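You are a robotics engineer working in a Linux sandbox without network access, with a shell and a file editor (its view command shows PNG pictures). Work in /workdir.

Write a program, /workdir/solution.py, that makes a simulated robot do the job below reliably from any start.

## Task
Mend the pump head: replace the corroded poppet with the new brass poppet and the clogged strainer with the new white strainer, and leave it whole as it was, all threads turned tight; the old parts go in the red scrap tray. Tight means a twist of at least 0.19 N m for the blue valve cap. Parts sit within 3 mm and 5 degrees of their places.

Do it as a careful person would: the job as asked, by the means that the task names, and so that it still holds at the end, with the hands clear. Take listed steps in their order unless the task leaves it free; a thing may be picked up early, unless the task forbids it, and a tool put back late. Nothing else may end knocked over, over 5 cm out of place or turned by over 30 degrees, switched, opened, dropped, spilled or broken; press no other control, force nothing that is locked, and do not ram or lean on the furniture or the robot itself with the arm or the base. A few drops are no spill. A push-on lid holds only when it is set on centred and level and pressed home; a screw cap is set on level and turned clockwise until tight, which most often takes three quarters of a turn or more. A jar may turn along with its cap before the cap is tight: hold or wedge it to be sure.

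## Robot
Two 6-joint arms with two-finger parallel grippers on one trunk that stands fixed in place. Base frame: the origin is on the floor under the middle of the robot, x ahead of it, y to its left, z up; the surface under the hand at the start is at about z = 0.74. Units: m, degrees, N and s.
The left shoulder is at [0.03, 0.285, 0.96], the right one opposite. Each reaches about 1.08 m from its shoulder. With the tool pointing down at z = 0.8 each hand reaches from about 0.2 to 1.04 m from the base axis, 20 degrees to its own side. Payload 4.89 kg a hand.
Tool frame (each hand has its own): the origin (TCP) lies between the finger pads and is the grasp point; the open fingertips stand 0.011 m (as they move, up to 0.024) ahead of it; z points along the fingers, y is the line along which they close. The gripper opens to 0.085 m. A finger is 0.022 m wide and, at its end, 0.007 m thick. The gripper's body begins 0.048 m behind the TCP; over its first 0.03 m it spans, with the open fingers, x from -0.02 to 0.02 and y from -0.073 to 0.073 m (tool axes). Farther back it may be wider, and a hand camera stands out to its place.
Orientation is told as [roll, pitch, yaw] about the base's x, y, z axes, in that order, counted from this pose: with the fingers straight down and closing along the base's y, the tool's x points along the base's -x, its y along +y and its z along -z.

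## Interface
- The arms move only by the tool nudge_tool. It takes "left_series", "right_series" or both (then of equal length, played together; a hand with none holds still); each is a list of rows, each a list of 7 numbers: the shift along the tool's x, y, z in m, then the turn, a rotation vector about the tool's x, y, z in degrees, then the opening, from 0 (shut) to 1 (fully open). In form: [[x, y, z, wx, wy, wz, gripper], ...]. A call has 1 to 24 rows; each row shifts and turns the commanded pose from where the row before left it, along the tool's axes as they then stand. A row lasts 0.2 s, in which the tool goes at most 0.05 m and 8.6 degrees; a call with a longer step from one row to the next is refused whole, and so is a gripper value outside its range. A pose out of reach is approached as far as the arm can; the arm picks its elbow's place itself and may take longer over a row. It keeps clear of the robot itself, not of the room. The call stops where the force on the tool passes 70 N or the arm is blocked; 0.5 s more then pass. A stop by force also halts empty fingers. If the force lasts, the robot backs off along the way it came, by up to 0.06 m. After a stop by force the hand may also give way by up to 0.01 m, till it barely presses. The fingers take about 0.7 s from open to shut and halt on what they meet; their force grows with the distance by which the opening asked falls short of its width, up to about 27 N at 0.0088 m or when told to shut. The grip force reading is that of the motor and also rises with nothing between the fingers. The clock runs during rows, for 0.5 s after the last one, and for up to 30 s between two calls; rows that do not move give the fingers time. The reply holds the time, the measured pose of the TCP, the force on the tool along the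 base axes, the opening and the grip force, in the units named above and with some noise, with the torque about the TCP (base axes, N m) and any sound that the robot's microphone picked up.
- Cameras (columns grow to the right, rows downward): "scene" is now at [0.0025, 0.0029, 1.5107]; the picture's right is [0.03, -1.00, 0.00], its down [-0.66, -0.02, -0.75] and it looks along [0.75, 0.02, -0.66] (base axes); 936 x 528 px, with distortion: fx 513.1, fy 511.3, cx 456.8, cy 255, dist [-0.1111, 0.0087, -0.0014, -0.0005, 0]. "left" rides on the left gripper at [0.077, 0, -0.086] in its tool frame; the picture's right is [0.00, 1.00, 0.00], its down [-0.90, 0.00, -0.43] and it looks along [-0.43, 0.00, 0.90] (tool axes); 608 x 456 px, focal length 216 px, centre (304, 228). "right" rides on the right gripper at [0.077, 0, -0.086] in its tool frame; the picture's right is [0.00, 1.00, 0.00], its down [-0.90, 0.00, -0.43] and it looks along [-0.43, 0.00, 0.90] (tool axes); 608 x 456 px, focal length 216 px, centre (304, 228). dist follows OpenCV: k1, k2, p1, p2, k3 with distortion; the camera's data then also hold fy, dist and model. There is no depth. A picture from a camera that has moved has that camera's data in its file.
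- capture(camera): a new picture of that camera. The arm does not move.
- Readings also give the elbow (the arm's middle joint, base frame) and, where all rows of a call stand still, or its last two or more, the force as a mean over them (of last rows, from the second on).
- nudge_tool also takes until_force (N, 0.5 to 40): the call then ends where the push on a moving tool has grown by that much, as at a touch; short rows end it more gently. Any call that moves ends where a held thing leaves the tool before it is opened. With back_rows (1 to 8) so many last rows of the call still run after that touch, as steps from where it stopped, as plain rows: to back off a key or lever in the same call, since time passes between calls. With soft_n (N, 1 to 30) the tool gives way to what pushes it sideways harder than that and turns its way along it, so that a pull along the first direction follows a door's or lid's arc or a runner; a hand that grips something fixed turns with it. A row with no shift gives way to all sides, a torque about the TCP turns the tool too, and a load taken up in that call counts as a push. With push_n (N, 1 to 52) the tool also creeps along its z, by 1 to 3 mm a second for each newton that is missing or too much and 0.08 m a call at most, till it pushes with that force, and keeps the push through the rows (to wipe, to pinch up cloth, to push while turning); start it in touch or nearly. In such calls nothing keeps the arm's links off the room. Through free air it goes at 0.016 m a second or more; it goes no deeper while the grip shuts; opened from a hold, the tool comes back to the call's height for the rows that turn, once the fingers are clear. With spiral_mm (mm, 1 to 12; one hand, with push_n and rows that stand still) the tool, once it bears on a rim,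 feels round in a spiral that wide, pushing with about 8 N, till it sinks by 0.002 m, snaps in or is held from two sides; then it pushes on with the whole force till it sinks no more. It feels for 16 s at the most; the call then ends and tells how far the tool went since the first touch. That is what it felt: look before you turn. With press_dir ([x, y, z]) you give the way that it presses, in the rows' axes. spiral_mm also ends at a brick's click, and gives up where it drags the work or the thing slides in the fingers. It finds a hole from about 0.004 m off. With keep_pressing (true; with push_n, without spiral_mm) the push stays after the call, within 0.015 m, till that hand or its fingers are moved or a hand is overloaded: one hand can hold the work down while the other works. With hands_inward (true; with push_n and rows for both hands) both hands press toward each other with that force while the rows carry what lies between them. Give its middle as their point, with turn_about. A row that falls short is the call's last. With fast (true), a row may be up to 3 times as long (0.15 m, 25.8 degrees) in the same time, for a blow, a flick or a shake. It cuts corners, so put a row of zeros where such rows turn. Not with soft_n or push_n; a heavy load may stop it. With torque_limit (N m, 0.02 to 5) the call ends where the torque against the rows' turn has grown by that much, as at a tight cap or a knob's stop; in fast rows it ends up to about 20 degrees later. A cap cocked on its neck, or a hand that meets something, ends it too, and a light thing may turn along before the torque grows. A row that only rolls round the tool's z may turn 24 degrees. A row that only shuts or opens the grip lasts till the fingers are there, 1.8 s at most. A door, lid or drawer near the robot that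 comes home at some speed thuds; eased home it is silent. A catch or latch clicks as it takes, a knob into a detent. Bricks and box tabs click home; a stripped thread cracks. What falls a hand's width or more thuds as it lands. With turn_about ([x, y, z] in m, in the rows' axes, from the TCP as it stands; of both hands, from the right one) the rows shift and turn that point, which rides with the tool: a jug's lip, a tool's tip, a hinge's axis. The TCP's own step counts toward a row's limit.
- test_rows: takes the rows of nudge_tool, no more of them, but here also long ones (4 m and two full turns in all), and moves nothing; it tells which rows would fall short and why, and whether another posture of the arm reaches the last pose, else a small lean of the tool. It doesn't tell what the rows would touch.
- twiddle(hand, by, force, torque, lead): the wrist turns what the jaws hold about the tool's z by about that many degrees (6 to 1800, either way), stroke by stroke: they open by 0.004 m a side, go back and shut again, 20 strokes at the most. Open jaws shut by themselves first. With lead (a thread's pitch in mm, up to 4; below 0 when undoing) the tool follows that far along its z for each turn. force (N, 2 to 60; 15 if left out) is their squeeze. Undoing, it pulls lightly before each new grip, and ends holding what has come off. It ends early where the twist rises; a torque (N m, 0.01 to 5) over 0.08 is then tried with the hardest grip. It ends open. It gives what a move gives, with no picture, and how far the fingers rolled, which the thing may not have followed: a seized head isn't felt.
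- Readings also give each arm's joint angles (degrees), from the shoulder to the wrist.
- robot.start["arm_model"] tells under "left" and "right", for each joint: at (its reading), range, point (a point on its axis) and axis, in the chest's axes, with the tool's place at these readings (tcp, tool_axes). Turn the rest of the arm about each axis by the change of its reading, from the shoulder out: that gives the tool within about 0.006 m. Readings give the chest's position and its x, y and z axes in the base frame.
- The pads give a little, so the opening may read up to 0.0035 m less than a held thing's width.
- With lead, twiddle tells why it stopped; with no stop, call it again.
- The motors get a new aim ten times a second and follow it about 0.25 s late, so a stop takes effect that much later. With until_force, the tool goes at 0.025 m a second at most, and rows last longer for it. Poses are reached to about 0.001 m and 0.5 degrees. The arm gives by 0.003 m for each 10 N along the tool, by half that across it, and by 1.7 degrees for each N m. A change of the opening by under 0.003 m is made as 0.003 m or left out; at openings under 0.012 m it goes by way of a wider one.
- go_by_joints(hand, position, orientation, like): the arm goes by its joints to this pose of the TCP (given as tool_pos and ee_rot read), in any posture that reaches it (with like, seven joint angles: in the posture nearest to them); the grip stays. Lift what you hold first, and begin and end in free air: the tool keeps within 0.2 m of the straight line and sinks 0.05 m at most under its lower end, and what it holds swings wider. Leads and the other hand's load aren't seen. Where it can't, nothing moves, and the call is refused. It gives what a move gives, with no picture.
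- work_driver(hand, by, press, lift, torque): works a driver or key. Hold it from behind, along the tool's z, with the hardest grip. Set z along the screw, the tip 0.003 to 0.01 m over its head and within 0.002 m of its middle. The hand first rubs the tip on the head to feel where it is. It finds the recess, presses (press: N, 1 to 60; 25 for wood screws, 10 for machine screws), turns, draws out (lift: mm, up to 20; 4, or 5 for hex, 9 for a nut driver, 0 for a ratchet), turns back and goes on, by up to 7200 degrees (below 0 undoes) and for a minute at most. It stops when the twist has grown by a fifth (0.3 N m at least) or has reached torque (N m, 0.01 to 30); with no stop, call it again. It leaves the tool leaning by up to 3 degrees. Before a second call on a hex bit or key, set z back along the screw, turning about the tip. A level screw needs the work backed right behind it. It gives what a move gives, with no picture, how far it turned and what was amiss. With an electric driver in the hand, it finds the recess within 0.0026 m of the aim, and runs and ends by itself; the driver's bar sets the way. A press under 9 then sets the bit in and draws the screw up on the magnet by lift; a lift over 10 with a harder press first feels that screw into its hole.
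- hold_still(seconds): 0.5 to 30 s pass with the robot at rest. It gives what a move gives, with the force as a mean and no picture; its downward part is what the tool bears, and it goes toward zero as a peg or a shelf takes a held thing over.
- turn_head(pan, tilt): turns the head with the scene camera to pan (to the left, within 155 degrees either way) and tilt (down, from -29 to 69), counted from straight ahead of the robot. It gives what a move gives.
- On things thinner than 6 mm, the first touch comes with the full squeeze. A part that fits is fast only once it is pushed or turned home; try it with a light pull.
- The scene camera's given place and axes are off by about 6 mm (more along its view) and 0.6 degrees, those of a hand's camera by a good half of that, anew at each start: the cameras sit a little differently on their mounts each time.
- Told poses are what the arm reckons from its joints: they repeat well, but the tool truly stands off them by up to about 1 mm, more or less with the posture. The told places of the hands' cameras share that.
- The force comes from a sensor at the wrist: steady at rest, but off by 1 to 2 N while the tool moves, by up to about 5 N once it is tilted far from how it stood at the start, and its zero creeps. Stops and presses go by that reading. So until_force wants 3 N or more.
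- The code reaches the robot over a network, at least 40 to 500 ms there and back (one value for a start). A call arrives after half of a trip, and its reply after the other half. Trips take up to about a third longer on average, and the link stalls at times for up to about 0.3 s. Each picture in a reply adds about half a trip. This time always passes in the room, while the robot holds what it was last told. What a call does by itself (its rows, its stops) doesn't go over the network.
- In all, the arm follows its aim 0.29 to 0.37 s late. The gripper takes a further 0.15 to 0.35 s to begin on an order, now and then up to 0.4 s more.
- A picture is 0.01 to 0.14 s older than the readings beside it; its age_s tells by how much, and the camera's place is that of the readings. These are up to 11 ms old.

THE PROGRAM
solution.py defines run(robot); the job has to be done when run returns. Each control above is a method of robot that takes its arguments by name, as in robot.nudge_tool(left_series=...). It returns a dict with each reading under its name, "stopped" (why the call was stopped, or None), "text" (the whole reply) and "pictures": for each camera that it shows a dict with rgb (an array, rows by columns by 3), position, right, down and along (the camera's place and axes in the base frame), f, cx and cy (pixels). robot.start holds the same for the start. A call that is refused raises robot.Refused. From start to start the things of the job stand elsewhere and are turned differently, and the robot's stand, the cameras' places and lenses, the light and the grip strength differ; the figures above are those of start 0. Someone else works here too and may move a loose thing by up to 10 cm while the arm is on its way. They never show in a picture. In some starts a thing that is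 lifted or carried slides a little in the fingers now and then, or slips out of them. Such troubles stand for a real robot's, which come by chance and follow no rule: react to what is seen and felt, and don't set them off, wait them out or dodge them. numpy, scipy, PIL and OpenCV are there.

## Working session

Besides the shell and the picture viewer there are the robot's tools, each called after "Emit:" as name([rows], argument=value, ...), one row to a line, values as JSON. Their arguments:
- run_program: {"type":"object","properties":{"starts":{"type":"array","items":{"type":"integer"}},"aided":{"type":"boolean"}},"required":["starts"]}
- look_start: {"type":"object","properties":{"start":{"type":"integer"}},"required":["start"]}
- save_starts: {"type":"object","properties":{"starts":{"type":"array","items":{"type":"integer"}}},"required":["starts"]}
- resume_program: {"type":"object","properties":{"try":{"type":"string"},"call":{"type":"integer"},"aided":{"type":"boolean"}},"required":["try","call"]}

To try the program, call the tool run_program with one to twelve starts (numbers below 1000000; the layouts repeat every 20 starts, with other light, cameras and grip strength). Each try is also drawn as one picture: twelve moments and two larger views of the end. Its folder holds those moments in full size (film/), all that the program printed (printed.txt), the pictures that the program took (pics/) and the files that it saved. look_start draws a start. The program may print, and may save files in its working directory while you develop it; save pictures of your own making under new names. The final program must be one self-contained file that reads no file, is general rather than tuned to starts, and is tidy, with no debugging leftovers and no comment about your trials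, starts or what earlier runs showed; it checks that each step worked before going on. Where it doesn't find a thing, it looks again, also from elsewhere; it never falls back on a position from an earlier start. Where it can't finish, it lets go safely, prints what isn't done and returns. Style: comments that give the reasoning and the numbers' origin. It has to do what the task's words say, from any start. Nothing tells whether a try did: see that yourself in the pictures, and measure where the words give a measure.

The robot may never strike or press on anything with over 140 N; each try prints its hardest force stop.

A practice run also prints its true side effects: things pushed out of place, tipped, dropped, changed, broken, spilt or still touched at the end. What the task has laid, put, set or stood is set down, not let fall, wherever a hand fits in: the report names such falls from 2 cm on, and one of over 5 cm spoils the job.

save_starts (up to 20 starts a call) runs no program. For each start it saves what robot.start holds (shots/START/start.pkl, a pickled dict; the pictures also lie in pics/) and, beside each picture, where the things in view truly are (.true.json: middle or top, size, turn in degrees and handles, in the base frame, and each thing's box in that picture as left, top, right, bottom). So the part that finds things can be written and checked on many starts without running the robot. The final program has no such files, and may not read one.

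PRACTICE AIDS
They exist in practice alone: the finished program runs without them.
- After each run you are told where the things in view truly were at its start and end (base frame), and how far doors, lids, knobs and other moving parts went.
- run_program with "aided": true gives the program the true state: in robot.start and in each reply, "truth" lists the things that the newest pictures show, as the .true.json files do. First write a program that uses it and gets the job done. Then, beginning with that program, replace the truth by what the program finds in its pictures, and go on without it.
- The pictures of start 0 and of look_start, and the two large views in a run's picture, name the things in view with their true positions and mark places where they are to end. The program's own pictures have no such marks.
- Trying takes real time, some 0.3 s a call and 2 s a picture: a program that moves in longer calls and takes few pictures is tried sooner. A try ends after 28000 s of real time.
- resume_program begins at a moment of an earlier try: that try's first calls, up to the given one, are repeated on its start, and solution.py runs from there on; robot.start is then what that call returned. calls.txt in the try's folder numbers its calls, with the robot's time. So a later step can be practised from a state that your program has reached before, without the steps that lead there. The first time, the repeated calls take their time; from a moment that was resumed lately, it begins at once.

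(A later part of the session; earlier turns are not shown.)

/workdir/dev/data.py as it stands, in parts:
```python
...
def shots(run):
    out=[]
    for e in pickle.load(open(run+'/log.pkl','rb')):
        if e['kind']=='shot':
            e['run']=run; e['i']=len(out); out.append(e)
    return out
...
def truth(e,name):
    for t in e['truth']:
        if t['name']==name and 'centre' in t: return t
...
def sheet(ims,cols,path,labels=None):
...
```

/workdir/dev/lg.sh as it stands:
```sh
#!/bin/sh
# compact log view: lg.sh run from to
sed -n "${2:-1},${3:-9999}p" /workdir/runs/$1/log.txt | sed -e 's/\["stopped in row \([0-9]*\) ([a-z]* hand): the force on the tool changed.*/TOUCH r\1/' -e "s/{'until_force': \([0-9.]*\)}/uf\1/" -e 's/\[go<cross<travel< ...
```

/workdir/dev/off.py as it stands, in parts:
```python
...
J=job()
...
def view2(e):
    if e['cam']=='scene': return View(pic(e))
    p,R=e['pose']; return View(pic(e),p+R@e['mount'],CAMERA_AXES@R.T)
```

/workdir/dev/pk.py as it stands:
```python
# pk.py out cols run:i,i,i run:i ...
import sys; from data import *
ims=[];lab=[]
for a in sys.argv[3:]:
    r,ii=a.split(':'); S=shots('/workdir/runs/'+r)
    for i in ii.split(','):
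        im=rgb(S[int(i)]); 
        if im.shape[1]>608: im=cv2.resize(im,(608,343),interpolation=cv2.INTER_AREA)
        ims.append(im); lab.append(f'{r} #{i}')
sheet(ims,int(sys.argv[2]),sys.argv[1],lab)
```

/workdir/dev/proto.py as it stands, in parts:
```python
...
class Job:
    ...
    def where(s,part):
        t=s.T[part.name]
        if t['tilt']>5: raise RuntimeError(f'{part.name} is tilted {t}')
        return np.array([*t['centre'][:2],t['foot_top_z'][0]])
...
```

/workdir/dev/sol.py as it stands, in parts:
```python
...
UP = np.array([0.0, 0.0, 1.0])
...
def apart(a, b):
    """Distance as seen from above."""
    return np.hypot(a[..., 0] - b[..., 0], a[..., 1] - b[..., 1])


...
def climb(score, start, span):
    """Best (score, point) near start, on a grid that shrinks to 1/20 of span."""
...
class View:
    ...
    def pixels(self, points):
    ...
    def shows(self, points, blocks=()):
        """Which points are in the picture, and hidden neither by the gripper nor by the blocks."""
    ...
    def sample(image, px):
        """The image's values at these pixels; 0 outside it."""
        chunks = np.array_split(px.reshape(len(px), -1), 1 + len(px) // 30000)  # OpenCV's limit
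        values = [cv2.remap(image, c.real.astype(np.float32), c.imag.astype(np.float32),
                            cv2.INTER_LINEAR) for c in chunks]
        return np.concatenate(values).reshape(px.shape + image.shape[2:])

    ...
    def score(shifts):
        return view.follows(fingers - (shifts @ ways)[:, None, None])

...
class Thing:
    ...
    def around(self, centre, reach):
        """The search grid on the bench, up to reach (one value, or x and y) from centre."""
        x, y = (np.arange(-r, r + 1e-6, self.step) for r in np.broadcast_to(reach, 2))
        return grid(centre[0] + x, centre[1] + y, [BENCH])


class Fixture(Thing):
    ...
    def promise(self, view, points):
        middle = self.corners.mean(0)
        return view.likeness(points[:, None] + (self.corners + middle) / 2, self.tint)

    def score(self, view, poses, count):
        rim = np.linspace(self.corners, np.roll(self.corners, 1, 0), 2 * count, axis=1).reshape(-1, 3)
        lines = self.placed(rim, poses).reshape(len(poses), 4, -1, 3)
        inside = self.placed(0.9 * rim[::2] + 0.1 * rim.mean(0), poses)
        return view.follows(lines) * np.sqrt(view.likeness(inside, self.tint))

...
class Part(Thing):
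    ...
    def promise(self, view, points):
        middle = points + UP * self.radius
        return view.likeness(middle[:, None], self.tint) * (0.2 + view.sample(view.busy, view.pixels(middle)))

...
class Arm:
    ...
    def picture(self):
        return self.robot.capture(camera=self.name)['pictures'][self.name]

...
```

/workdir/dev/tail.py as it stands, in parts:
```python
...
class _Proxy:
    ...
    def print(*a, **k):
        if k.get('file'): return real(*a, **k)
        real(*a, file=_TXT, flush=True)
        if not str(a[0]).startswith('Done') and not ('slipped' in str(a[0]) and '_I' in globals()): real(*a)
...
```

```bash
cd /workdir/runs; grep -n "STUCK\|FELL\|INJECT" 016_start23/log.txt | cut -c1-200; n=$(grep -n "STUCK" 016_start23/log.txt | head -1 | cut -d: -f1); W=150 ../dev/lg.sh 016_start23 $((n-95)) $n | grep -v "settle\|\[grip<release\|go<release"
```

```text
107:INJECT clogged strainer row 10
117:FELL clogged strainer from [-0.092 -0.2    0.008] to [-0.074 -0.159  0.023] tilt 0
148:INJECT spring row 8
157:FELL spring from [-0.131 -0.06  -0.023] to [-0.134 -0.018  0.009] tilt 90
166:INJECT corroded poppet row 8
176:FELL corroded poppet from [-0.083 -0.179  0.009] to [-0.101 -0.122  0.009] tilt 101
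263:STUCK the spring could not be brought to the pump
138 313.4 l x2 [0.7575, -0.1294, 0.8621] [0.2, -0.3, 0.0] F[-0.5, 0.9, 0.6] Tz 0.02 op 0.0256  [T<set_down<carry] 
139 314.8 l x1 [0.7575, -0.1294, 0.8621] [0.2, -0.3, 0.0] F[-0.1, 0.8, 0.7] Tz 0.02 op 0.0  [T<set_down<carry] 
The corroded poppet slipped out of the fingers.
140 318.4 hold_still x0 [0.501, -0.4225, 1.0004] [0.1, 0.0, 0.4] F[0.1, 0.5, -0.1] Tz -0.01 op 0.0848 {'seconds': 3} [note_slip<carry<tryit] 
141 320.0 l x4 [0.7575, -0.1296, 0.8922] [0.2, -0.3, 0.0] F[-0.4, 1.1, 0.0] Tz 0.03 op 0.0  [go<rise<note_slip<carry<tryit] 
142 325.6 l x24 [0.5102, 0.3988, 0.9941] [-0.1, 0.0, -0.1] F[0.2, 0.6, 0.4] Tz 0.02 op 0.0  [go<cross<park<travel<view_over] 
143 326.8 l x2 [0.5007, 0.4211, 0.9985] [0.0, 0.0, -0.1] F[-0.4, 0.5, -0.1] Tz 0.03 op 0.0  [go<cross<park<travel<view_over] 
144 331.0 r x17 [0.7563, -0.1303, 0.9395] [-0.2, 0.2, -29.5] F[0.4, -0.2, -0.1] Tz -0.01 op 0.0848  [T<view_over<search] 
FELL corroded poppet from [-0.083 -0.179  0.009] to [-0.101 -0.122  0.009] tilt 101
145 0.0 SHOT#21 right [view_over<search<carry]
     find corroded poppet 0.28 [ 0.7306 -0.0671  0.74    0.      0.    ] err [-8.4  4.9] tilt 101 cpu 0.2
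     find corroded poppet 0.59 [  0.7388  -0.0714   0.74   146.3133 100.    ] err [-0.2  0.6] tilt 101 cpu 0.6
146 334.3 r x7 [0.7244, -0.0639, 0.8274] [0.1, -26.0, -33.2] F[1.4, -0.3, -0.4] Tz -0.04 op 0.0364  [T<take_from_bench<carry] 
147 0.0 SHOT#22 right [take_from_bench<carry<tryit]
     find corroded poppet 0.30 [ 0.7205 -0.0618  0.74    0.      0.    ] err [-18.5  10.2] tilt 101 cpu 0.2
     find corroded poppet 0.86 [  0.7388  -0.0723   0.74   147.     100.    ] err [-0.2 -0.3] tilt 101 cpu 0.6
148 336.6 r x2 [0.7246, -0.065, 0.8118] [0.1, -26.0, -33.2] F[0.7, -0.1, -0.4] Tz -0.03 op 0.0364  [go<take_from_bench<carry<tryit] 
150 340.5 r x7 [0.7257, -0.0638, 0.7675] [0.1, -26.0, -33.2] F[1.1, -0.2, -0.4] Tz -0.04 op 0.0364 uf6 [go<take_from_bench<carry<tryit] 
151 342.1 r x1 [0.7258, -0.0637, 0.7676] [0.1, -26.0, -33.2] F[1.3, 0.2, -0.2] Tz -0.04 op 0.012  [grip<close_on<take_from_bench<carry<tryit] 
152 344.1 r x6 [0.7257, -0.0638, 0.8278] [0.1, -26.0, -33.2] F[0.8, 0.3, -1.4] Tz -0.06 op 0.012  [go<rise<take_from_bench<carry<tryit] 
153 348.7 r x19 [0.8694, -0.1904, 0.8333] [0.3, -26.1, 90.5] F[-0.5, 0.6, 0.6] Tz -0.05 op 0.012  [T<set_down<carry] 
154 0.0 SHOT#23 right [set_down<carry<tryit]
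155 351.3 r x5 [0.8695, -0.1904, 0.8007] [0.3, -26.1, 90.4] F[-0.6, 0.7, 0.6] Tz -0.05 op 0.012 uf4.0 [go<set_down<carry<tryit] 
156 354.5 r x15 [0.8699, -0.1905, 0.7719] [0.3, -26.1, 90.5] F[-0.3, 0.2, 2.2] Tz -0.05 op 0.012 uf4.0 [go<rise<feel_down<set_down<carry] TOUCH r13
159 0.0 SHOT#24 right [set_down<carry<tryit]
     find corroded poppet 0.18 [ 0.8697 -0.1618  0.744   0.      0.    ] err [-0.3 13.2] tilt 101 cpu 0.2
     find corroded poppet 0.49 [  0.8695  -0.1749   0.744  -91.3693 100.    ] err [-0.5  0.1] tilt 101 cpu 0.6
160 364.0 r x20 [0.4993, -0.4206, 0.9988] [-0.1, -0.2, 0.1] F[0.7, -0.2, 0.2] Tz -0.01 op 0.0369  [go<cross<park<travel<take_from_bench] 
161 368.8 l x20 [0.7328, 0.0697, 0.8392] [0.0, -0.2, 29.9] F[0.1, 0.9, 0.8] Tz 0.01 op 0.036  [T<take_from_bench<carry] 
162 0.0 SHOT#25 left [take_from_bench<carry<tryit]
     find brass poppet 0.90 [0.7335 0.069  0.74   0.     0.    ] err [0.5 1. ] tilt 0 cpu 0.2
163 370.6 l x2 [0.7332, 0.0699, 0.8239] [0.0, -0.2, 29.9] F[0.1, 0.4, 0.8] Tz 0.03 op 0.036  [go<take_from_bench<carry<tryit] 
167 376.9 l x7 [0.7346, 0.0689, 0.7802] [0.0, -0.2, 29.9] F[0.0, 0.1, 0.7] Tz 0.02 op 0.036 uf6 [go<take_from_bench<carry<tryit] 
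168 378.4 l x1 [0.7345, 0.0689, 0.7802] [0.0, -0.2, 29.9] F[-0.3, 0.5, 1.2] Tz 0.02 op 0.0116  [grip<close_on<take_from_bench<carry<tryit] 
169 380.4 l x6 [0.7345, 0.0688, 0.8399] [0.1, 0.2, 29.9] F[0.0, 0.5, -0.2] Tz 0.01 op 0.0116  [go<rise<take_from_bench<carry<tryit] 
170 383.0 l x9 [0.8423, 0.0495, 0.927] [0.2, 0.1, 0.2] F[-0.9, 0.7, 0.8] Tz 0.01 op 0.0116  [T<insert<carry] 
173 388.8 l x16 [0.8414, 0.05, 0.8961] [0.2, 0.1, 0.2] F[1.5, 0.3, -0.5] Tz 0.02 op 0.0116 uf4.0 [go<rise<feel_down<insert<carry] TOUCH r14
174 406.5 l x3 [0.8418, 0.049, 0.8917] [1.1, 0.9, -2.1] F[5.0, -1.7, 5.1] Tz 0.05 op 0.0116 {'spiral_mm': 4, 'push_n': 8} [insert<carry<tryit] ['the l
177 411.3 l x2 [0.8395, 0.0504, 0.9294] [0.1, 0.5, -0.3] F[0.6, 0.6, 0.4] Tz 0.02 op 0.0364  [T<feel_top<seated] 
178 412.8 l x1 [0.8394, 0.0505, 0.9295] [0.1, 0.5, -0.3] F[0.3, 0.4, 0.7] Tz 0.02 op 0.0  [grip<feel_top<seated<carry<tryit] 
182 418.7 l x10 [0.84, 0.0497, 0.9171] [0.1, 0.5, -0.3] F[0.1, 0.5, 1.3] Tz 0.02 op 0.0 uf4.0 [go<rise<feel_down<feel_top<seated] TOUCH r9
183 420.1 l x3 [0.8395, 0.0497, 0.9325] [0.1, 0.5, -0.3] F[-0.4, 0.5, 0.2] Tz 0.01 op 0.0  [go<rise<feel_top<seated<carry] 
184 425.3 l x22 [0.4992, 0.4199, 1.0005] [0.0, 0.2, 0.2] F[-0.1, 0.7, 0.5] Tz 0.02 op 0.0  [go<cross<park<travel<take_from_bench] 
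185 430.7 r x23 [0.7028, 0.0384, 0.8257] [0.0, -26.2, -86.3] F[1.0, -0.8, -0.3] Tz -0.04 op 0.0436  [T<take_from_bench<carry] 
186 0.0 SHOT#26 right [take_from_bench<carry<tryit]
     find spring 0.83 [0.7052 0.0422 0.74   0.     0.    ] err [-0.8 10.2] tilt 90 cpu 0.2
     find spring 0.96 [  0.7056   0.0332   0.74   -88.2643  90.    ] err [-0.4  1.2] tilt 90 cpu 0.5
187 437.4 r x24 [0.7043, 0.0248, 0.8261] [-0.3, -25.9, 78.6] F[-0.6, 0.8, 0.9] Tz -0.08 op 0.0436  [T<take_from_bench<carry] 
188 438.7 r x3 [0.704, 0.0236, 0.8257] [-0.3, -25.8, 92.1] F[-0.5, 0.9, 0.9] Tz -0.05 op 0.0436  [T<take_from_bench<carry] 
189 0.0 SHOT#27 right [take_from_bench<carry<tryit]
     find spring 0.90 [0.7064 0.0193 0.74   0.     0.    ] err [  0.4 -12.7] tilt 90 cpu 0.2
     find spring 1.07 [ 0.7059  0.0308  0.74   91.6371 90.    ] err [-0.1 -1.2] tilt 90 cpu 0.4
190 445.4 r x24 [0.7034, 0.0387, 0.8262] [0.4, -26.1, -74.5] F[1.1, -0.1, -0.5] Tz -0.05 op 0.0436  [T<take_from_bench<carry] 
191 446.8 r x3 [0.7031, 0.0399, 0.8257] [0.0, -26.1, -88.2] F[1.0, -0.3, 0.1] Tz -0.06 op 0.0436  [T<take_from_bench<carry] 
192 0.0 SHOT#28 right [take_from_bench<carry<tryit]
     find spring 0.84 [0.7041 0.0426 0.74   0.     0.    ] err [-1.9 10.6] tilt 90 cpu 0.2
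     find spring 0.93 [  0.7054   0.0335   0.74   -89.352   90.    ] err [-0.6  1.5] tilt 90 cpu 0.3
193 453.2 r x24 [0.7038, 0.0256, 0.8254] [-0.3, -26.0, 77.1] F[-0.2, 1.0, 0.6] Tz -0.06 op 0.0436  [T<take_from_bench<carry] 
194 454.6 r x3 [0.7032, 0.0243, 0.8259] [-0.4, -25.9, 90.9] F[-0.1, 1.1, 0.8] Tz -0.03 op 0.0436  [T<take_from_bench<carry] 
195 0.0 SHOT#29 right [take_from_bench<carry<tryit]
     find spring 0.96 [0.7061 0.0196 0.74   0.     0.    ] err [  0.1 -12.4] tilt 90 cpu 0.2
     find spring 1.08 [ 0.7057  0.0309  0.74   91.2355 90.    ] err [-0.3 -1.1] tilt 90 cpu 0.4
196 461.2 r x24 [0.7035, 0.0391, 0.8257] [0.4, -26.0, -74.8] F[1.3, -0.2, -0.4] Tz -0.08 op 0.0436  [T<take_from_bench<carry] 
197 462.5 r x3 [0.7034, 0.0402, 0.826] [0.2, -25.9, -88.5] F[0.9, -0.1, -0.4] Tz -0.05 op 0.0436  [T<take_from_bench<carry] 
198 0.0 SHOT#30 right [take_from_bench<carry<tryit]
     find spring 0.83 [0.706  0.0425 0.74   0.     0.    ] err [-0.  10.5] tilt 90 cpu 0.2
     find spring 0.92 [  0.7053   0.0336   0.74   -88.68    90.    ] err [-0.7  1.6] tilt 90 cpu 0.4
199 469.1 r x24 [0.7032, 0.0252, 0.826] [-0.4, -26.1, 78.2] F[-0.4, 0.9, 0.4] Tz -0.07 op 0.0436  [T<take_from_bench<carry] 
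200 470.4 r x3 [0.7034, 0.0238, 0.8253] [-0.3, -26.0, 91.9] F[-0.6, 0.8, 0.9] Tz -0.05 op 0.0436  [T<take_from_bench<carry] 
201 0.0 SHOT#31 right [take_from_bench<carry<tryit]
     find spring 0.93 [0.7064 0.0192 0.74   0.     0.    ] err [  0.4 -12.8] tilt 90 cpu 0.2
     find spring 1.07 [ 0.7059  0.0309  0.74   92.6467 90.    ] err [-0.1 -1.1] tilt 90 cpu 0.3
202 476.8 r x24 [0.7034, 0.039, 0.8257] [0.1, -25.9, -73.3] F[1.0, -0.1, -0.4] Tz -0.06 op 0.0436  [T<take_from_bench<carry] 
203 478.2 r x3 [0.7034, 0.0401, 0.8258] [0.3, -25.9, -86.9] F[1.1, -0.3, 0.0] Tz -0.06 op 0.0436  [T<take_from_bench<carry] 
204 0.0 SHOT#32 right [take_from_bench<carry<tryit]
     find spring 0.86 [0.7058 0.0421 0.74   0.     0.    ] err [-0.2 10.1] tilt 90 cpu 0.2
     find spring 0.93 [  0.7058   0.0337   0.74   -90.6653  90.    ] err [-0.2  1.7] tilt 90 cpu 0.3
205 484.5 r x24 [0.7041, 0.0258, 0.8261] [-0.1, -26.1, 76.3] F[-0.3, 1.1, 0.8] Tz -0.07 op 0.0436  [T<take_from_bench<carry] 
206 485.9 r x3 [0.7045, 0.0242, 0.8257] [-0.2, -26.0, 90.0] F[-0.3, 0.8, 0.8] Tz -0.05 op 0.0436  [T<take_from_bench<carry] 
207 0.0 SHOT#33 right [take_from_bench<carry<tryit]
     find spring 0.94 [0.706  0.0191 0.74   0.     0.    ] err [  0.  -12.9] tilt 90 cpu 0.2
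     find spring 1.04 [ 0.706   0.0306  0.74   92.2925 90.    ] err [ 0.  -1.4] tilt 90 cpu 0.3
STUCK the spring could not be brought to the pump
```

```bash
cd /workdir/dev; cat data.py; cat > w1.py <<'E'
from off import *
import glob
out=[]
for r in sorted(glob.glob('/workdir/runs/01[3-6]_*')):
    if not os.path.exists(r+'/log.pkl'): continue
    S=shots(r)
    for i,e in enumerate(S):
        if e['cam']=='scene' or not e['truth']: continue
        for t in e['truth']:
            if t['name'] in ('blue valve cap','white strainer','clogged strainer') and 'centre' in t:
                d=np.linalg.norm(np.array(t['centre'])-e['pose'][0])
                if d<0.2 and t['tilt']>5: out.append((r.split('/')[-1],i,t['name'],t['tilt'],round(d,2),round(t['centre'][2]-0.74,3)))
from collections import defaultdict
D=defaultdict(list)
for o in out: D[(o[0],o[2])].append(f"{o[1]}:{o[3]}@{o[5]}")
for k,v in D.items(): print(k,' '.join(v)[:400])
print(S[10]['truth'][:3])
E
python w1.py
```

```text
import pickle,glob,cv2,numpy as np
def shots(run):
    out=[]
    for e in pickle.load(open(run+'/log.pkl','rb')):
        if e['kind']=='shot':
            e['run']=run; e['i']=len(out); out.append(e)
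    return out
def rgb(e): return cv2.imdecode(np.frombuffer(e['pic']['rgb'],np.uint8),1)[:,:,::-1].copy()
def truth(e,name):
    for t in e['truth']:
        if t['name']==name and 'centre' in t: return t
RUNS=sorted(glob.glob('/workdir/runs/00[89]_*'))
def sheet(ims,cols,path,labels=None):
    h=max(i.shape[0] for i in ims); w=max(i.shape[1] for i in ims)
    W=np.zeros((h*((len(ims)+cols-1)//cols),w*cols,3),np.uint8)
    for k,i in enumerate(ims):
        i=np.ascontiguousarray(i)
        if labels: cv2.putText(i,str(labels[k]),(2,11),0,0.38,(255,255,0),1,cv2.LINE_AA)
        W[(k//cols)*h:(k//cols)*h+i.shape[0],(k%cols)*w:(k%cols)*w+i.shape[1]]=i
    cv2.imwrite(path,W[:,:,::-1])
('015_start4', 'blue valve cap') 32:90@0.029 33:90@0.029 34:179@0.091 35:180@0.024 36:180@0.024 37:180@0.024 38:180@0.084 39:180@0.024 40:180@0.024 41:179@0.084 42:180@0.024 43:180@0.024 44:180@0.084 45:180@0.024 46:180@0.024 47:180@0.083 48:180@0.024 49:180@0.024 50:180@0.024 51:180@0.024 52:180@0.084 53:180@0.024 54:180@0.024 55:180@0.085 56:180@0.024 57:180@0.024 58:180@0.024 59:180@0.024 60:180@0.084 61:180@0.024 62:180@0.024
('016_start21', 'clogged strainer') 18:90@0.02 19:90@0.02 20:90@0.084 21:90@0.024 33:90@0.024 37:90@0.024 38:90@0.024 79:90@0.024 89:90@0.024
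('016_start21', 'white strainer') 77:91@0.02 81:91@0.02
('016_start25', 'clogged strainer') 16:90@0.02 18:90@0.02 19:90@0.02 20:90@0.02 22:90@0.02
('016_start27', 'clogged strainer') 19:90@0.02 20:90@0.02 21:90@0.085 22:90@0.024 36:90@0.024
('016_start27', 'white strainer') 56:90@0.02 60:90@0.02 61:90@0.02
('016_start28', 'white strainer') 94:39@0.09 95:90@0.02 96:90@0.02 97:90@0.02 98:90@0.08 99:90@0.02 100:90@0.02 101:90@0.02 102:90@0.02
('016_start28', 'clogged strainer') 94:80@0.145 95:80@0.145
('016_start30', 'clogged strainer') 16:90@0.02 17:90@0.02 18:90@0.084 19:90@0.024 21:90@0.024 22:90@0.024 50:90@0.024 51:90@0.024 83:90@0.024 88:90@0.024
('016_start30', 'white strainer') 60:90@0.02 61:90@0.02
[{'name': 'brass poppet', 'centre': [0.827, 0.28, 0.76], 'size': [0.023, 0.023, 0.04], 'yaw': -13.0, 'tilt': 0, 'foot_top_z': [0.74, 0.78]}, {'name': 'white strainer', 'centre': [0.694, 0.208, 0.763], 'size': [0.04, 0.04, 0.047], 'yaw': -100.0, 'tilt': 0, 'foot_top_z': [0.74, 0.787]}, {'name': 'blue valve cap', 'centre': [0.84, 0.0, 0.881], 'size': [0.058, 0.058, 0.049], 'yaw': -90.0, 'tilt': 0, 'foot_top_z': [0.856, 0.905]}]
```

```bash
cd /workdir/dev; cat > crop.py <<'E'
# crop.py out cols name run:i,i ...
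import sys; from off import *
def crop(e,name,size=200):
    t=truth(e,name); v=view2(e); c=np.array(t['centre']); px=v.pixels(c)
    s=v.picture['f']/((c-v.place)@v.axes[2])*0.055
    M=np.array([[2*s/size,0,px.real-s],[0,2*s/size,px.imag-s]])
    return cv2.warpAffine(rgb(e),M,(size,size),flags=cv2.INTER_CUBIC|cv2.WARP_INVERSE_MAP)
if __name__=='__main__':
    ims=[];lab=[];name=None
    N={'c':'blue valve cap','w':'white strainer','o':'clogged strainer','s':'valve spring','b':'brass poppet','p':'corroded poppet'}
    for a in sys.argv[3:]:
        if a in N: name=N[a]; continue
        r,ii=a.split(':'); S=shots('/workdir/runs/'+r)
        for i in ii.split(','):
            if truth(S[int(i)],name): ims.append(crop(S[int(i)],name)); lab.append(f"{r[:3]}_{r[9:]} #{i} t{truth(S[int(i)],name)['tilt']}")
    sheet(ims,int(sys.argv[2]),sys.argv[1],lab)
E
python crop.py /tmp/a.png 7 c 015_start4:14,15,31,32,33,35,36,50,51 w 015_start4:9,10,29 016_start21:77,81 016_start27:56,60,61 016_start28:95,96,97,99,100,101,102 016_start30:60,61 o 016_start21:18,19
```

```text
(no output)
```

View /tmp/a.png

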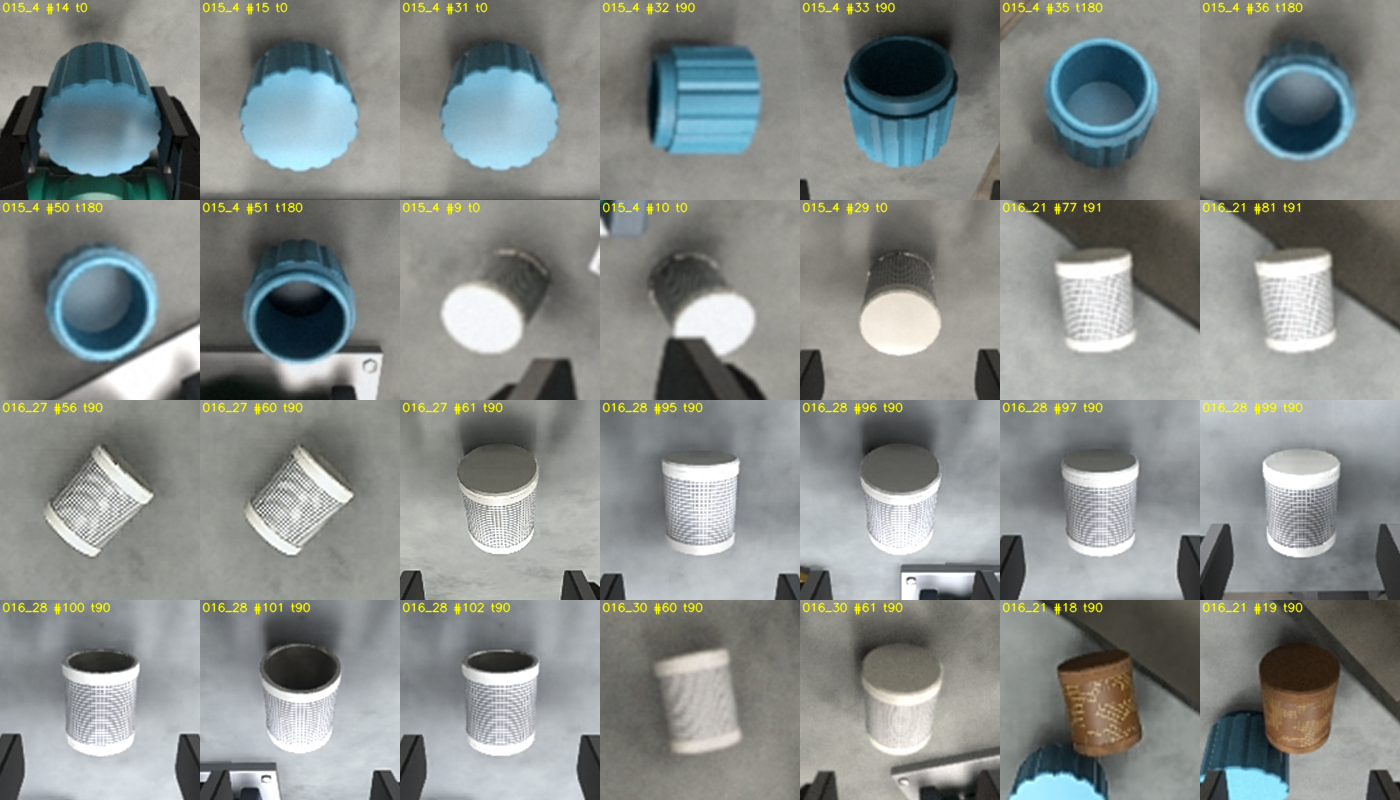

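```bash
cd /workdir/runs; for r in 016_*; do grep -h "FELL\|STUCK\|Stopped" $r/log.txt | sed -e "s/^/${r#016_start} /" -e 's/FELL //' | cut -c1-120; done | awk '{print}' | sort -k2,3 -s | sed -e 's/  */ /g'
```

```text
20 STUCK no hand can get at the spring
25 STUCK no hand can get at the clogged strainer
28 STUCK no hand can get at the clogged strainer
35 STUCK no hand can get at the spring
20 STUCK the clogged strainer is nowhere to be seen
20 STUCK the brass poppet is nowhere to be seen
20 STUCK the white strainer could not be brought to the pump
21 STUCK the corroded poppet is nowhere to be seen
21 STUCK the brass poppet could not be brought to the pump
21 STUCK the spring could not be brought to the pump
21 STUCK the white strainer is nowhere to be seen
23 STUCK the spring could not be brought to the pump
25 STUCK the spring could not be brought to the pump
27 STUCK the corroded poppet is nowhere to be seen
28 STUCK the spring is nowhere to be seen
28 STUCK the corroded poppet is nowhere to be seen
28 STUCK the brass poppet is jammed in the pump
28 STUCK the spring is nowhere to be seen
28 STUCK the white strainer could not be brought to the pump
30 STUCK the spring is nowhere to be seen
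30 STUCK the white strainer is nowhere to be seen
33 STUCK the clogged strainer is nowhere to be seen
33 STUCK the spring is nowhere to be seen
33 STUCK the white strainer is nowhere to be seen
35 STUCK the corroded poppet is nowhere to be seen
35 STUCK the brass poppet could not be brought to the pump
35 STUCK the white strainer could not be brought to the pump
20 brass poppet from [0. 0. 0.074] to [ 0.031 -0.001 0.13 ] tilt 89
21 brass poppet from [0.025 0.12 0.026] to [0.026 0.122 0.009] tilt 101
21 brass poppet from [-0.021 0.238 -0.025] to [-0.014 0.236 0.02 ] tilt 0
21 brass poppet from [ 0.03 0.18 -0.012] to [0.028 0.18 0.02 ] tilt 0
22 brass poppet from [-0.038 0.003 0.073] to [-0.225 0.123 0.009] tilt 101
22 brass poppet from [-0.103 0.098 0.029] to [-0.128 0.177 0.009] tilt 101
25 brass poppet from [ 0.018 0.179 -0.012] to [0.018 0.142 0.009] tilt 101
25 brass poppet from [ 0.003 0.155 -0.027] to [0.013 0.157 0.009] tilt 101
25 brass poppet from [ 0.008 0.159 -0.025] to [0.005 0.141 0.009] tilt 101
28 brass poppet from [ 0.044 0.237 -0.011] to [0.044 0.236 0.02 ] tilt 0
30 brass poppet from [-0.074 0.106 0.016] to [-0.118 0.216 0.009] tilt 101
33 brass poppet from [-0.075 0.036 0.037] to [-0.125 0.057 0.02 ] tilt 0
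35 brass poppet from [-0.034 0.209 -0.012] to [-0.008 0.339 0.009] tilt 101
20 clogged strainer from [ 0.01 -0.086 0.066] to [ 0.009 -0.075 0.085] tilt 0
21 clogged strainer from [-0.043 -0.108 0.059] to [-0.217 -0.008 0.02 ] tilt 90
22 clogged strainer from [-0.068 -0.171 0.031] to [-0.049 -0.13 0.023] tilt 0
23 clogged strainer from [-0.092 -0.2 0.008] to [-0.074 -0.159 0.023] tilt 0
25 clogged strainer from [-0.037 -0.08 0.065] to [-0.017 -0.124 0.02 ] tilt 90
27 clogged strainer from [ 0.008 -0.066 0.106] to [-0.116 -0.217 0.02 ] tilt 90
28 clogged strainer from [ 0.004 -0.044 0.105] to [-0. 0.001 0.135] tilt 0
30 clogged strainer from [ 0.023 -0.221 0.018] to [ 0.02 -0.15 0.02] tilt 90
33 clogged strainer from [ 0.025 -0.244 0.009] to [-0.212 -0.76 -0.717] tilt 0
20 corroded poppet from [ 0.03 -0.242 -0.008] to [ 0.03 -0.23 0.024] tilt 0
21 corroded poppet from [-0.026 -0.064 0.074] to [-0.007 -0.018 0.138] tilt 16
22 corroded poppet from [-0.099 -0.238 -0.005] to [-0.1 -0.215 0.009] tilt 101
23 corroded poppet from [-0.083 -0.179 0.009] to [-0.101 -0.122 0.009] tilt 101
27 corroded poppet from [ 0.01 -0.088 0.041] to [-0.003 -0.055 0.081] tilt 24
33 corroded poppet from [ 0.015 -0.139 0.035] to [-0.018 -0.137 0.009] tilt 101
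20 spring from [-0.098 0.06 0.008] to [-1.067 0.205 -0.731] tilt 90
22 spring from [-0.11 0.061 -0.022] to [-0.11 0.059 0.016] tilt 0
22 spring from [-0.032 0.017 0.094] to [-0.199 0.033 0.016] tilt 180
23 spring from [-0.131 -0.06 -0.023] to [-0.134 -0.018 0.009] tilt 90
25 spring from [-0.047 0.12 0.018] to [-0.129 0.148 0.009] tilt 90
25 spring from [-0.08 0.17 -0.025] to [-0.131 0.282 0.009] tilt 90
25 spring from [-0.048 0.215 -0.025] to [-0.109 0.218 0.009] tilt 90
27 spring from [-0.051 0.052 0.062] to [-0.137 0.024 0.016] tilt 0
27 spring from [-0.101 0.019 0.008] to [-0.084 0.008 0.016] tilt 180
30 spring from [-0.077 0.112 0.014] to [-0.197 0.122 0.009] tilt 90
30 spring from [-0.173 0.018 -0.004] to [-0.502 -0.011 -0.731] tilt 90
33 spring from [0.001 0.001 0.096] to [-0.432 -0.214 -0.731] tilt 90
35 spring from [-0. 0. 0.07] to [0.001 0. 0.138] tilt 0
20 white strainer from [-0.028 0.162 -0.013] to [0.002 0.192 0.023] tilt 0
20 white strainer from [-0.15 0.04 -0.013] to [-0.107 0.073 0.023] tilt 0
21 white strainer from [0.001 0. 0.074] to [-0.225 -0.165 0.02 ] tilt 91
25 white strainer from [-0.107 0.048 -0.036] to [-0.106 0.049 0.023] tilt 0
25 white strainer from [-0.123 0. 0.027] to [-0.166 0. 0.023] tilt 0
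27 white strainer from [-0.012 0.015 0.107] to [-0.085 0.228 0.02 ] tilt 90
28 white strainer from [-0.096 0.016 0.002] to [-0.082 0.06 0.023] tilt 0
28 white strainer from [-0.056 0.04 0.073] to [-0.082 0.051 0.023] tilt 0
30 white strainer from [-0.098 -0.062 0.017] to [-0.147 -0.06 0.02 ] tilt 90
30 white strainer from [-0.014 -0.009 0.103] to [-0.888 -1.149 -0.717] tilt 180
33 white strainer from [-0.106 0.198 -0.012] to [-0.095 0.251 0.023] tilt 0
33 white strainer from [0.001 0.002 0.105] to [-0.196 0.301 -0.72 ] tilt 90
35 white strainer from [-0.04 0.056 0.074] to [-0.397 0.176 -0.72 ] tilt 90
```

View /workdir/start0/pics/000_scene.png

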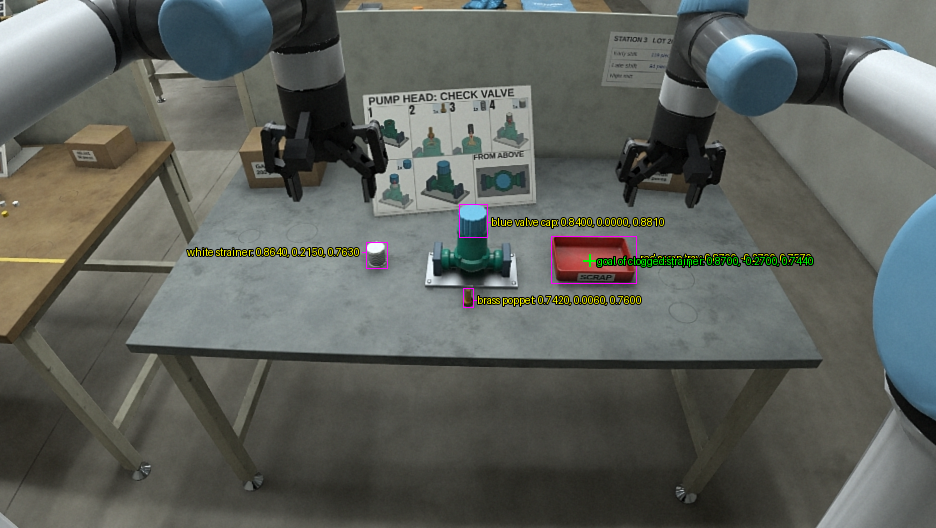

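```bash
cd /workdir/runs; echo 21; n=$(grep -n "FELL white" 016_start21/log.txt | head -1 | cut -d: -f1); sed -n "$n,\$p" 016_start21/log.txt | grep "find white\|SHOT" | cut -c1-110 | awk '/SHOT/{s=$3" "$4} /find/{print s,$0}' | sed -e 's/  */ /g' | head -40; for r in 21 35; do echo $r brass; grep "INJECT brass\|FELL brass\|find brass\|insert<carry\|STUCK the brass\|slipped" 016_start$r/log.txt | grep -v "settle\|T<\|travel\|release\|lift_out" | cut -c1-125 | sed -e 's/  */ /g' | tail -22; done
```

```text
21
SHOT#73 left find white strainer 0.45 [0.7576 0.1368 0.74 0. 0. ] err [142.6 201.8] tilt 91 cpu 0.2
SHOT#73 left find white strainer 0.54 [ 0.9101 0.052 0.74 96.5853 90. ] err [295.1 117. ] tilt 91 cpu 0.4
SHOT#74 left find white strainer 0.45 [ 1.0686 -0.0712 0.74 0. 0. ] err [453.6 -6.2] tilt 91 cpu 0.3
SHOT#74 left find white strainer 0.80 [ 1.0138 -0.0112 0.74 72.3888 90. ] err [398.8 53.8] tilt 91 cpu 0.9
SHOT#75 right find white strainer 0.00 None cpu 0.0
SHOT#75 right find white strainer 0.00 None cpu 0.0
SHOT#76 left find white strainer 0.66 [ 0.622 -0.0615 0.74 0. 0. ] err [7. 3.5] tilt 91 cpu 0.3
SHOT#76 left find white strainer 1.29 [ 0.6182 -0.064 0.74 -137.8285 90. ] err [3.2 1. ] tilt 91 cpu 0.
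SHOT#77 right find white strainer 0.51 [ 0.6155 -0.0637 0.74 0. 0. ] err [0.5 1.3] tilt 91 cpu 0.2
SHOT#77 right find white strainer 0.53 [ 0.6179 -0.0557 0.74 130.3792 90. ] err [2.9 9.3] tilt 91 cpu 0.3
SHOT#78 left find white strainer 0.43 [0.794 0.1441 0.74 0. 0. ] err [179. 209.1] tilt 91 cpu 0.4
SHOT#78 left find white strainer 0.56 [ 0.9625 -0.1773 0.74 -93.4147 90. ] err [ 347.5 -112.3] tilt 91 cpu 1
SHOT#79 right find white strainer 0.34 [ 0.9573 -0.1706 0.74 0. 0. ] err [ 342.3 -105.6] tilt 91 cpu 0.2
SHOT#79 right find white strainer 0.32 [ 0.9833 -0.178 0.74 121.3075 90. ] err [ 368.3 -113. ] tilt 91 cpu 0
SHOT#80 scene find white strainer 0.55 [ 0.8171 -0.1663 0.744 0. 0. ] err [ 202.1 -101.3] tilt 91 cpu 0.9
SHOT#80 scene find white strainer 0.86 [ 0.6203 -0.0588 0.74 -140.7258 90. ] err [5.3 6.2] tilt 91 cpu 2.
SHOT#81 right find white strainer 0.48 [ 0.6173 -0.0658 0.74 0. 0. ] err [ 2.3 -0.8] tilt 91 cpu 0.2
SHOT#81 right find white strainer 0.42 [ 0.5949 -0.0292 0.74 -50.2333 90. ] err [-20.1 35.8] tilt 91 cpu 0.3
SHOT#82 left find white strainer 0.40 [1.0832 0.236 0.74 0. 0. ] err [468.2 301. ] tilt 91 cpu 0.3
SHOT#82 left find white strainer 0.52 [ 1.036 0.0827 0.74 -106.7408 90. ] err [421. 147.7] tilt 91 cp
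SHOT#83 left find white strainer 0.58 [0.8039 0.1599 0.74 0. 0. ] err [188.9 224.9] tilt 91 cpu 0.4
SHOT#83 left find white strainer 0.80 [ 1.0313 0.0673 0.74 43.2 90. ] err [416.3 132.3] tilt 91 cpu 0.9
SHOT#84 left find white strainer 0.39 [1.0664 0.0411 0.74 0. 0. ] err [451.4 106.1] tilt 91 cpu 0.2
SHOT#84 left find white strainer 0.17 [ 0.9967 0.0549 0.74 -49.6112 90. ] err [381.7 119.9] tilt 91 cpu 0.3
SHOT#85 left find white strainer 0.60 [0.9232 0.5954 0.74 0. 0. ] err [308.2 660.4] tilt 91 cpu 0.4
SHOT#85 left find white strainer 0.67 [ 1.0192 0.0874 0.74 -127.0333 90. ] err [404.2 152.4] tilt 91 cp
SHOT#86 left find white strainer 0.15 [0.9842 0.1184 0.74 0. 0. ] err [369.2 183.4] tilt 91 cpu 0.2
SHOT#86 left find white strainer 0.27 [ 1.0339 0.0681 0.74 -148.5075 90. ] err [418.9 133.1] tilt 91 cp
SHOT#87 left find white strainer 0.56 [ 1.0734 -0.221 0.74 0. 0. ] err [ 458.4 -156. ] tilt 91 cpu 0.4
SHOT#87 left find white strainer 0.84 [ 1.0904 -0.2442 0.74 -136.3075 90. ] err [ 475.4 -179.2] tilt 91 
SHOT#88 right find white strainer 0.00 None cpu 0.0
SHOT#88 right find white strainer 0.00 None cpu 0.0
SHOT#89 right find white strainer 0.63 [1.0243 0.1225 0.74 0. 0. ] err [409.3 187.5] tilt 91 cpu 0.4
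SHOT#89 right find white strainer 0.65 [ 1.0864 0.269 0.74 -121.4592 90. ] err [471.4 334. ] tilt 91 cp
SHOT#90 left find white strainer 0.28 [1.0559 0.246 0.74 0. 0. ] err [440.9 311. ] tilt 91 cpu 0.2
SHOT#90 left find white strainer 0.17 [ 1.055 0.2648 0.74 32.257 90. ] err [440. 329.8] tilt 91 cpu 0.3
SHOT#91 right find white strainer 0.63 [1.0856 0.4602 0.74 0. 0. ] err [470.6 525.2] tilt 91 cpu 0.4
SHOT#91 right find white strainer 0.91 [ 1.0778 0.4577 0.74 136.632 90. ] err [462.8 522.7] tilt 91 cpu 1.2
SHOT#92 left find white strainer 0.22 [1.0487 0.4283 0.74 0. 0. ] err [433.7 493.3] tilt 91 cpu 0.2
SHOT#92 left find white strainer 0.28 [ 1.0575 0.4387 0.74 -110.9533 90. ] err [442.5 503.7] tilt 91 cp
21 brass
 find brass poppet 0.22 [ 0.8713 0.2657 0.74 -93. 100. ] err [ 1.3 -14.3] tilt 0 cpu 0.6
245 601.8 l x16 [0.8385, 0.1006, 0.9131] [0.1, -0.1, 0.0] F[0.8, 1.7, 0.2] Tz 0.0 op 0.0117 {'until_force': 4.0} [go<rise<fee
 find brass poppet 0.84 [0.8699 0.2794 0.74 0. 0. ] err [0.9 0.4] tilt 0 cpu 0.3
 find brass poppet 0.22 [ 0.8706 0.2649 0.74 -90.8688 100. ] err [ 1.6 -14.1] tilt 0 cpu 0.6
 find brass poppet 0.86 [0.8699 0.2791 0.74 0. 0. ] err [0.9 0.1] tilt 0 cpu 0.3
 find brass poppet 0.30 [ 0.8708 0.2785 0.74 3.7392 100. ] err [ 1.8 -0.5] tilt 0 cpu 0.6
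262 635.6 l x16 [0.84, 0.101, 0.9118] [-0.2, -0.2, 0.0] F[0.9, 0.9, 1.0] Tz 0.01 op 0.0117 {'until_force': 4.0} [go<rise<feel
 find brass poppet 0.84 [0.8695 0.2795 0.74 0. 0. ] err [1.5 0.5] tilt 0 cpu 0.2
 find brass poppet 0.24 [ 0.8702 0.2648 0.74 -89.6755 100. ] err [ 2.2 -14.2] tilt 0 cpu 0.5
 find brass poppet 0.87 [0.8695 0.2794 0.74 0. 0. ] err [1.5 0.4] tilt 0 cpu 0.3
 find brass poppet 0.22 [ 0.8699 0.2936 0.74 92.0938 100. ] err [ 1.9 14.6] tilt 0 cpu 0.6
282 673.1 l x16 [0.842, 0.1006, 0.9125] [-0.2, 0.3, -0.1] F[1.3, 0.3, 1.0] Tz 0.01 op 0.0117 {'until_force': 4.0} [go<rise<fe
 find brass poppet 0.83 [0.8697 0.2807 0.74 0. 0. ] err [0.7 0.7] tilt 0 cpu 0.2
 find brass poppet 0.23 [ 0.8689 0.2949 0.74 95.0778 100. ] err [-0.1 14.9] tilt 0 cpu 0.5
 find brass poppet 0.88 [0.8698 0.2807 0.74 0. 0. ] err [0.8 0.7] tilt 0 cpu 0.2
 find brass poppet 0.22 [ 0.8705 0.2662 0.74 -92.2147 100. ] err [ 1.5 -13.8] tilt 0 cpu 0.5
The brass poppet slipped out of the fingers.
STUCK the brass poppet could not be brought to the pump
FELL brass poppet from [ 0.03 0.18 -0.012] to [0.028 0.18 0.02 ] tilt 0
306 722.8 l x12 [0.8392, 0.1001, 0.9048] [0.2, -0.1, 0.0] F[0.9, -0.1, 0.9] Tz 0.02 op 0.0185 {'until_force': 4.0} [go<rise<f
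307 740.3 l x3 [0.8372, 0.1019, 0.9048] [0.1, -0.6, 0.0] F[2.9, -0.1, 7.1] Tz 0.01 op 0.0185 {'spiral_mm': 4, 'push_n': 8} [i
The white strainer slipped out of the fingers.
35 brass
 find brass poppet 0.81 [ 0.7089 -0.1005 0.74 0. 0. ] err [0.9 0.5] tilt 0 cpu 0.2
 find brass poppet 0.29 [ 0.7074 -0.1147 0.74 -93.3757 100. ] err [ -0.6 -13.7] tilt 0 cpu 0.6
294 700.5 r x16 [0.8374, 0.0005, 0.918] [0.2, 0.0, 0.0] F[-0.2, -0.7, 0.7] Tz 0.0 op 0.0116 {'until_force': 4.0} [go<rise<fee
 find brass poppet 0.82 [ 0.7097 -0.1009 0.74 0. 0. ] err [0.7 0.1] tilt 0 cpu 0.3
 find brass poppet 0.32 [ 0.7086 -0.1154 0.74 -94.3779 100. ] err [ -0.4 -14.4] tilt 0 cpu 0.7
 find brass poppet 0.80 [ 0.7097 -0.101 0.74 0. 0. ] err [ 0.7 -0. ] tilt 0 cpu 0.3
 find brass poppet 0.33 [ 0.7093 -0.1184 0.74 -80.4147 100. ] err [ 0.3 -17.4] tilt 0 cpu 0.7
310 730.4 r x16 [0.8391, -0.0001, 0.9164] [0.2, 0.0, 0.0] F[-0.5, -0.1, 0.4] Tz 0.01 op 0.0116 {'until_force': 4.0} [go<rise<
 find brass poppet 0.82 [0.7102 0.0989 0.74 0. 0. ] err [ 1.2 -0.1] tilt 0 cpu 0.3
 find brass poppet 0.32 [ 0.7112 0.0819 0.74 -76.5594 100. ] err [ 2.2 -17.1] tilt 0 cpu 0.7
 find brass poppet 0.83 [0.7102 0.0989 0.74 0. 0. ] err [ 1.2 -0.1] tilt 0 cpu 0.3
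 find brass poppet 0.28 [ 0.7071 0.0847 0.74 -89.84 100. ] err [ -1.9 -14.3] tilt 0 cpu 0.7
330 764.9 r x16 [0.8419, -0.0001, 0.9172] [0.2, 0.0, 0.0] F[-0.7, -0.2, 0.9] Tz 0.0 op 0.0116 {'until_force': 4.0} [go<rise<f
 find brass poppet 0.82 [ 0.7091 -0.1007 0.74 0. 0. ] err [1.1 0.3] tilt 0 cpu 0.3
 find brass poppet 0.32 [ 0.7079 -0.115 0.74 -94.1648 100. ] err [ -0.1 -14. ] tilt 0 cpu 0.7
 find brass poppet 0.70 [ 0.7091 -0.1005 0.74 0. 0. ] err [1.1 0.5] tilt 0 cpu 0.3
 find brass poppet 0.35 [ 0.7082 -0.118 0.74 -81.8445 100. ] err [ 0.2 -17. ] tilt 0 cpu 0.7
346 794.7 r x16 [0.8369, 0.0, 0.916] [0.2, 0.0, 0.0] F[-0.4, -0.6, 0.8] Tz 0.0 op 0.0116 {'until_force': 4.0} [go<rise<feel_d
 find brass poppet 0.82 [ 0.7096 -0.1003 0.74 0. 0. ] err [ 0.6 -0.3] tilt 0 cpu 0.3
 find brass poppet 0.32 [ 0.7089 -0.1149 0.74 -94.0093 100. ] err [ -0.1 -14.9] tilt 0 cpu 0.7
STUCK the brass poppet could not be brought to the pump
The white strainer slipped out of the fingers.
```

```bash
cd /workdir/dev; cat > w2.py <<'E'
from off import *
S=shots('/workdir/runs/016_start21'); P=J.new_strainer
for i in (76,77,81):
    e=S[i]; v=view2(e); t=truth(e,'white strainer'); print(i,t,e['pose'][0])
    pose=np.array([*t['centre'][:2],0.74,-138,90.])
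    s,p=climb(lambda q:P.score(v,q,11),pose,[.004,.004,0,10,0]); print(s,p)
    pts=P.around(pose,0.03); pr=P.promise(v,pts); k=np.argsort(-pr); d=apart(pts[k],pose); print('rank of near pts',np.where(d<0.004)[0],len(pts))
    m=pts[apart(pts,pose)<0.005]+UP*0.02; print(v.sample(v.tint,v.pixels(m)),v.sample(v.busy,v.pixels(m)), v.shows(m))
E
python w2.py; python pk.py /tmp/a.png 2 016_start21:76,77
```

```text
76 {'name': 'white strainer', 'centre': [0.615, -0.065, 0.76], 'size': [0.04, 0.04, 0.047], 'yaw': 129.0, 'tilt': 91, 'foot_top_z': [0.732, 0.788]} [0.84 0.1  0.94]
1.2875888146919683 [   0.62   -0.06    0.74 -137.78   90.  ]
rank of near pts [34 51 56 97] 256
[[0.02 0.02]
 [0.03 0.02]
 [0.03 0.02]
 [0.03 0.01]] [0.87 0.97 0.94 0.98] [ True  True  True  True]
77 {'name': 'white strainer', 'centre': [0.615, -0.065, 0.76], 'size': [0.04, 0.04, 0.047], 'yaw': 129.0, 'tilt': 91, 'foot_top_z': [0.732, 0.788]} [ 0.62 -0.06  0.94]
1.0771033035769852 [   0.62   -0.07    0.74 -140.02   90.  ]
rank of near pts [202 205 216 219] 256
[[0.01 0.02]
 [0.01 0.03]
 [0.02 0.03]
 [0.01 0.03]] [0.18 0.29 0.21 0.27] [ True  True  True  True]
81 {'name': 'white strainer', 'centre': [0.615, -0.065, 0.76], 'size': [0.04, 0.04, 0.047], 'yaw': 129.0, 'tilt': 91, 'foot_top_z': [0.732, 0.788]} [ 0.62 -0.06  0.94]
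1.1050643826852737 [   0.62   -0.07    0.74 -139.92   90.  ]
rank of near pts [195 213 217 218] 256
[[0.02 0.03]
 [0.02 0.03]
 [0.02 0.02]
 [0.02 0.02]] [0.18 0.18 0.32 0.2 ] [ True  True  True  True]
```

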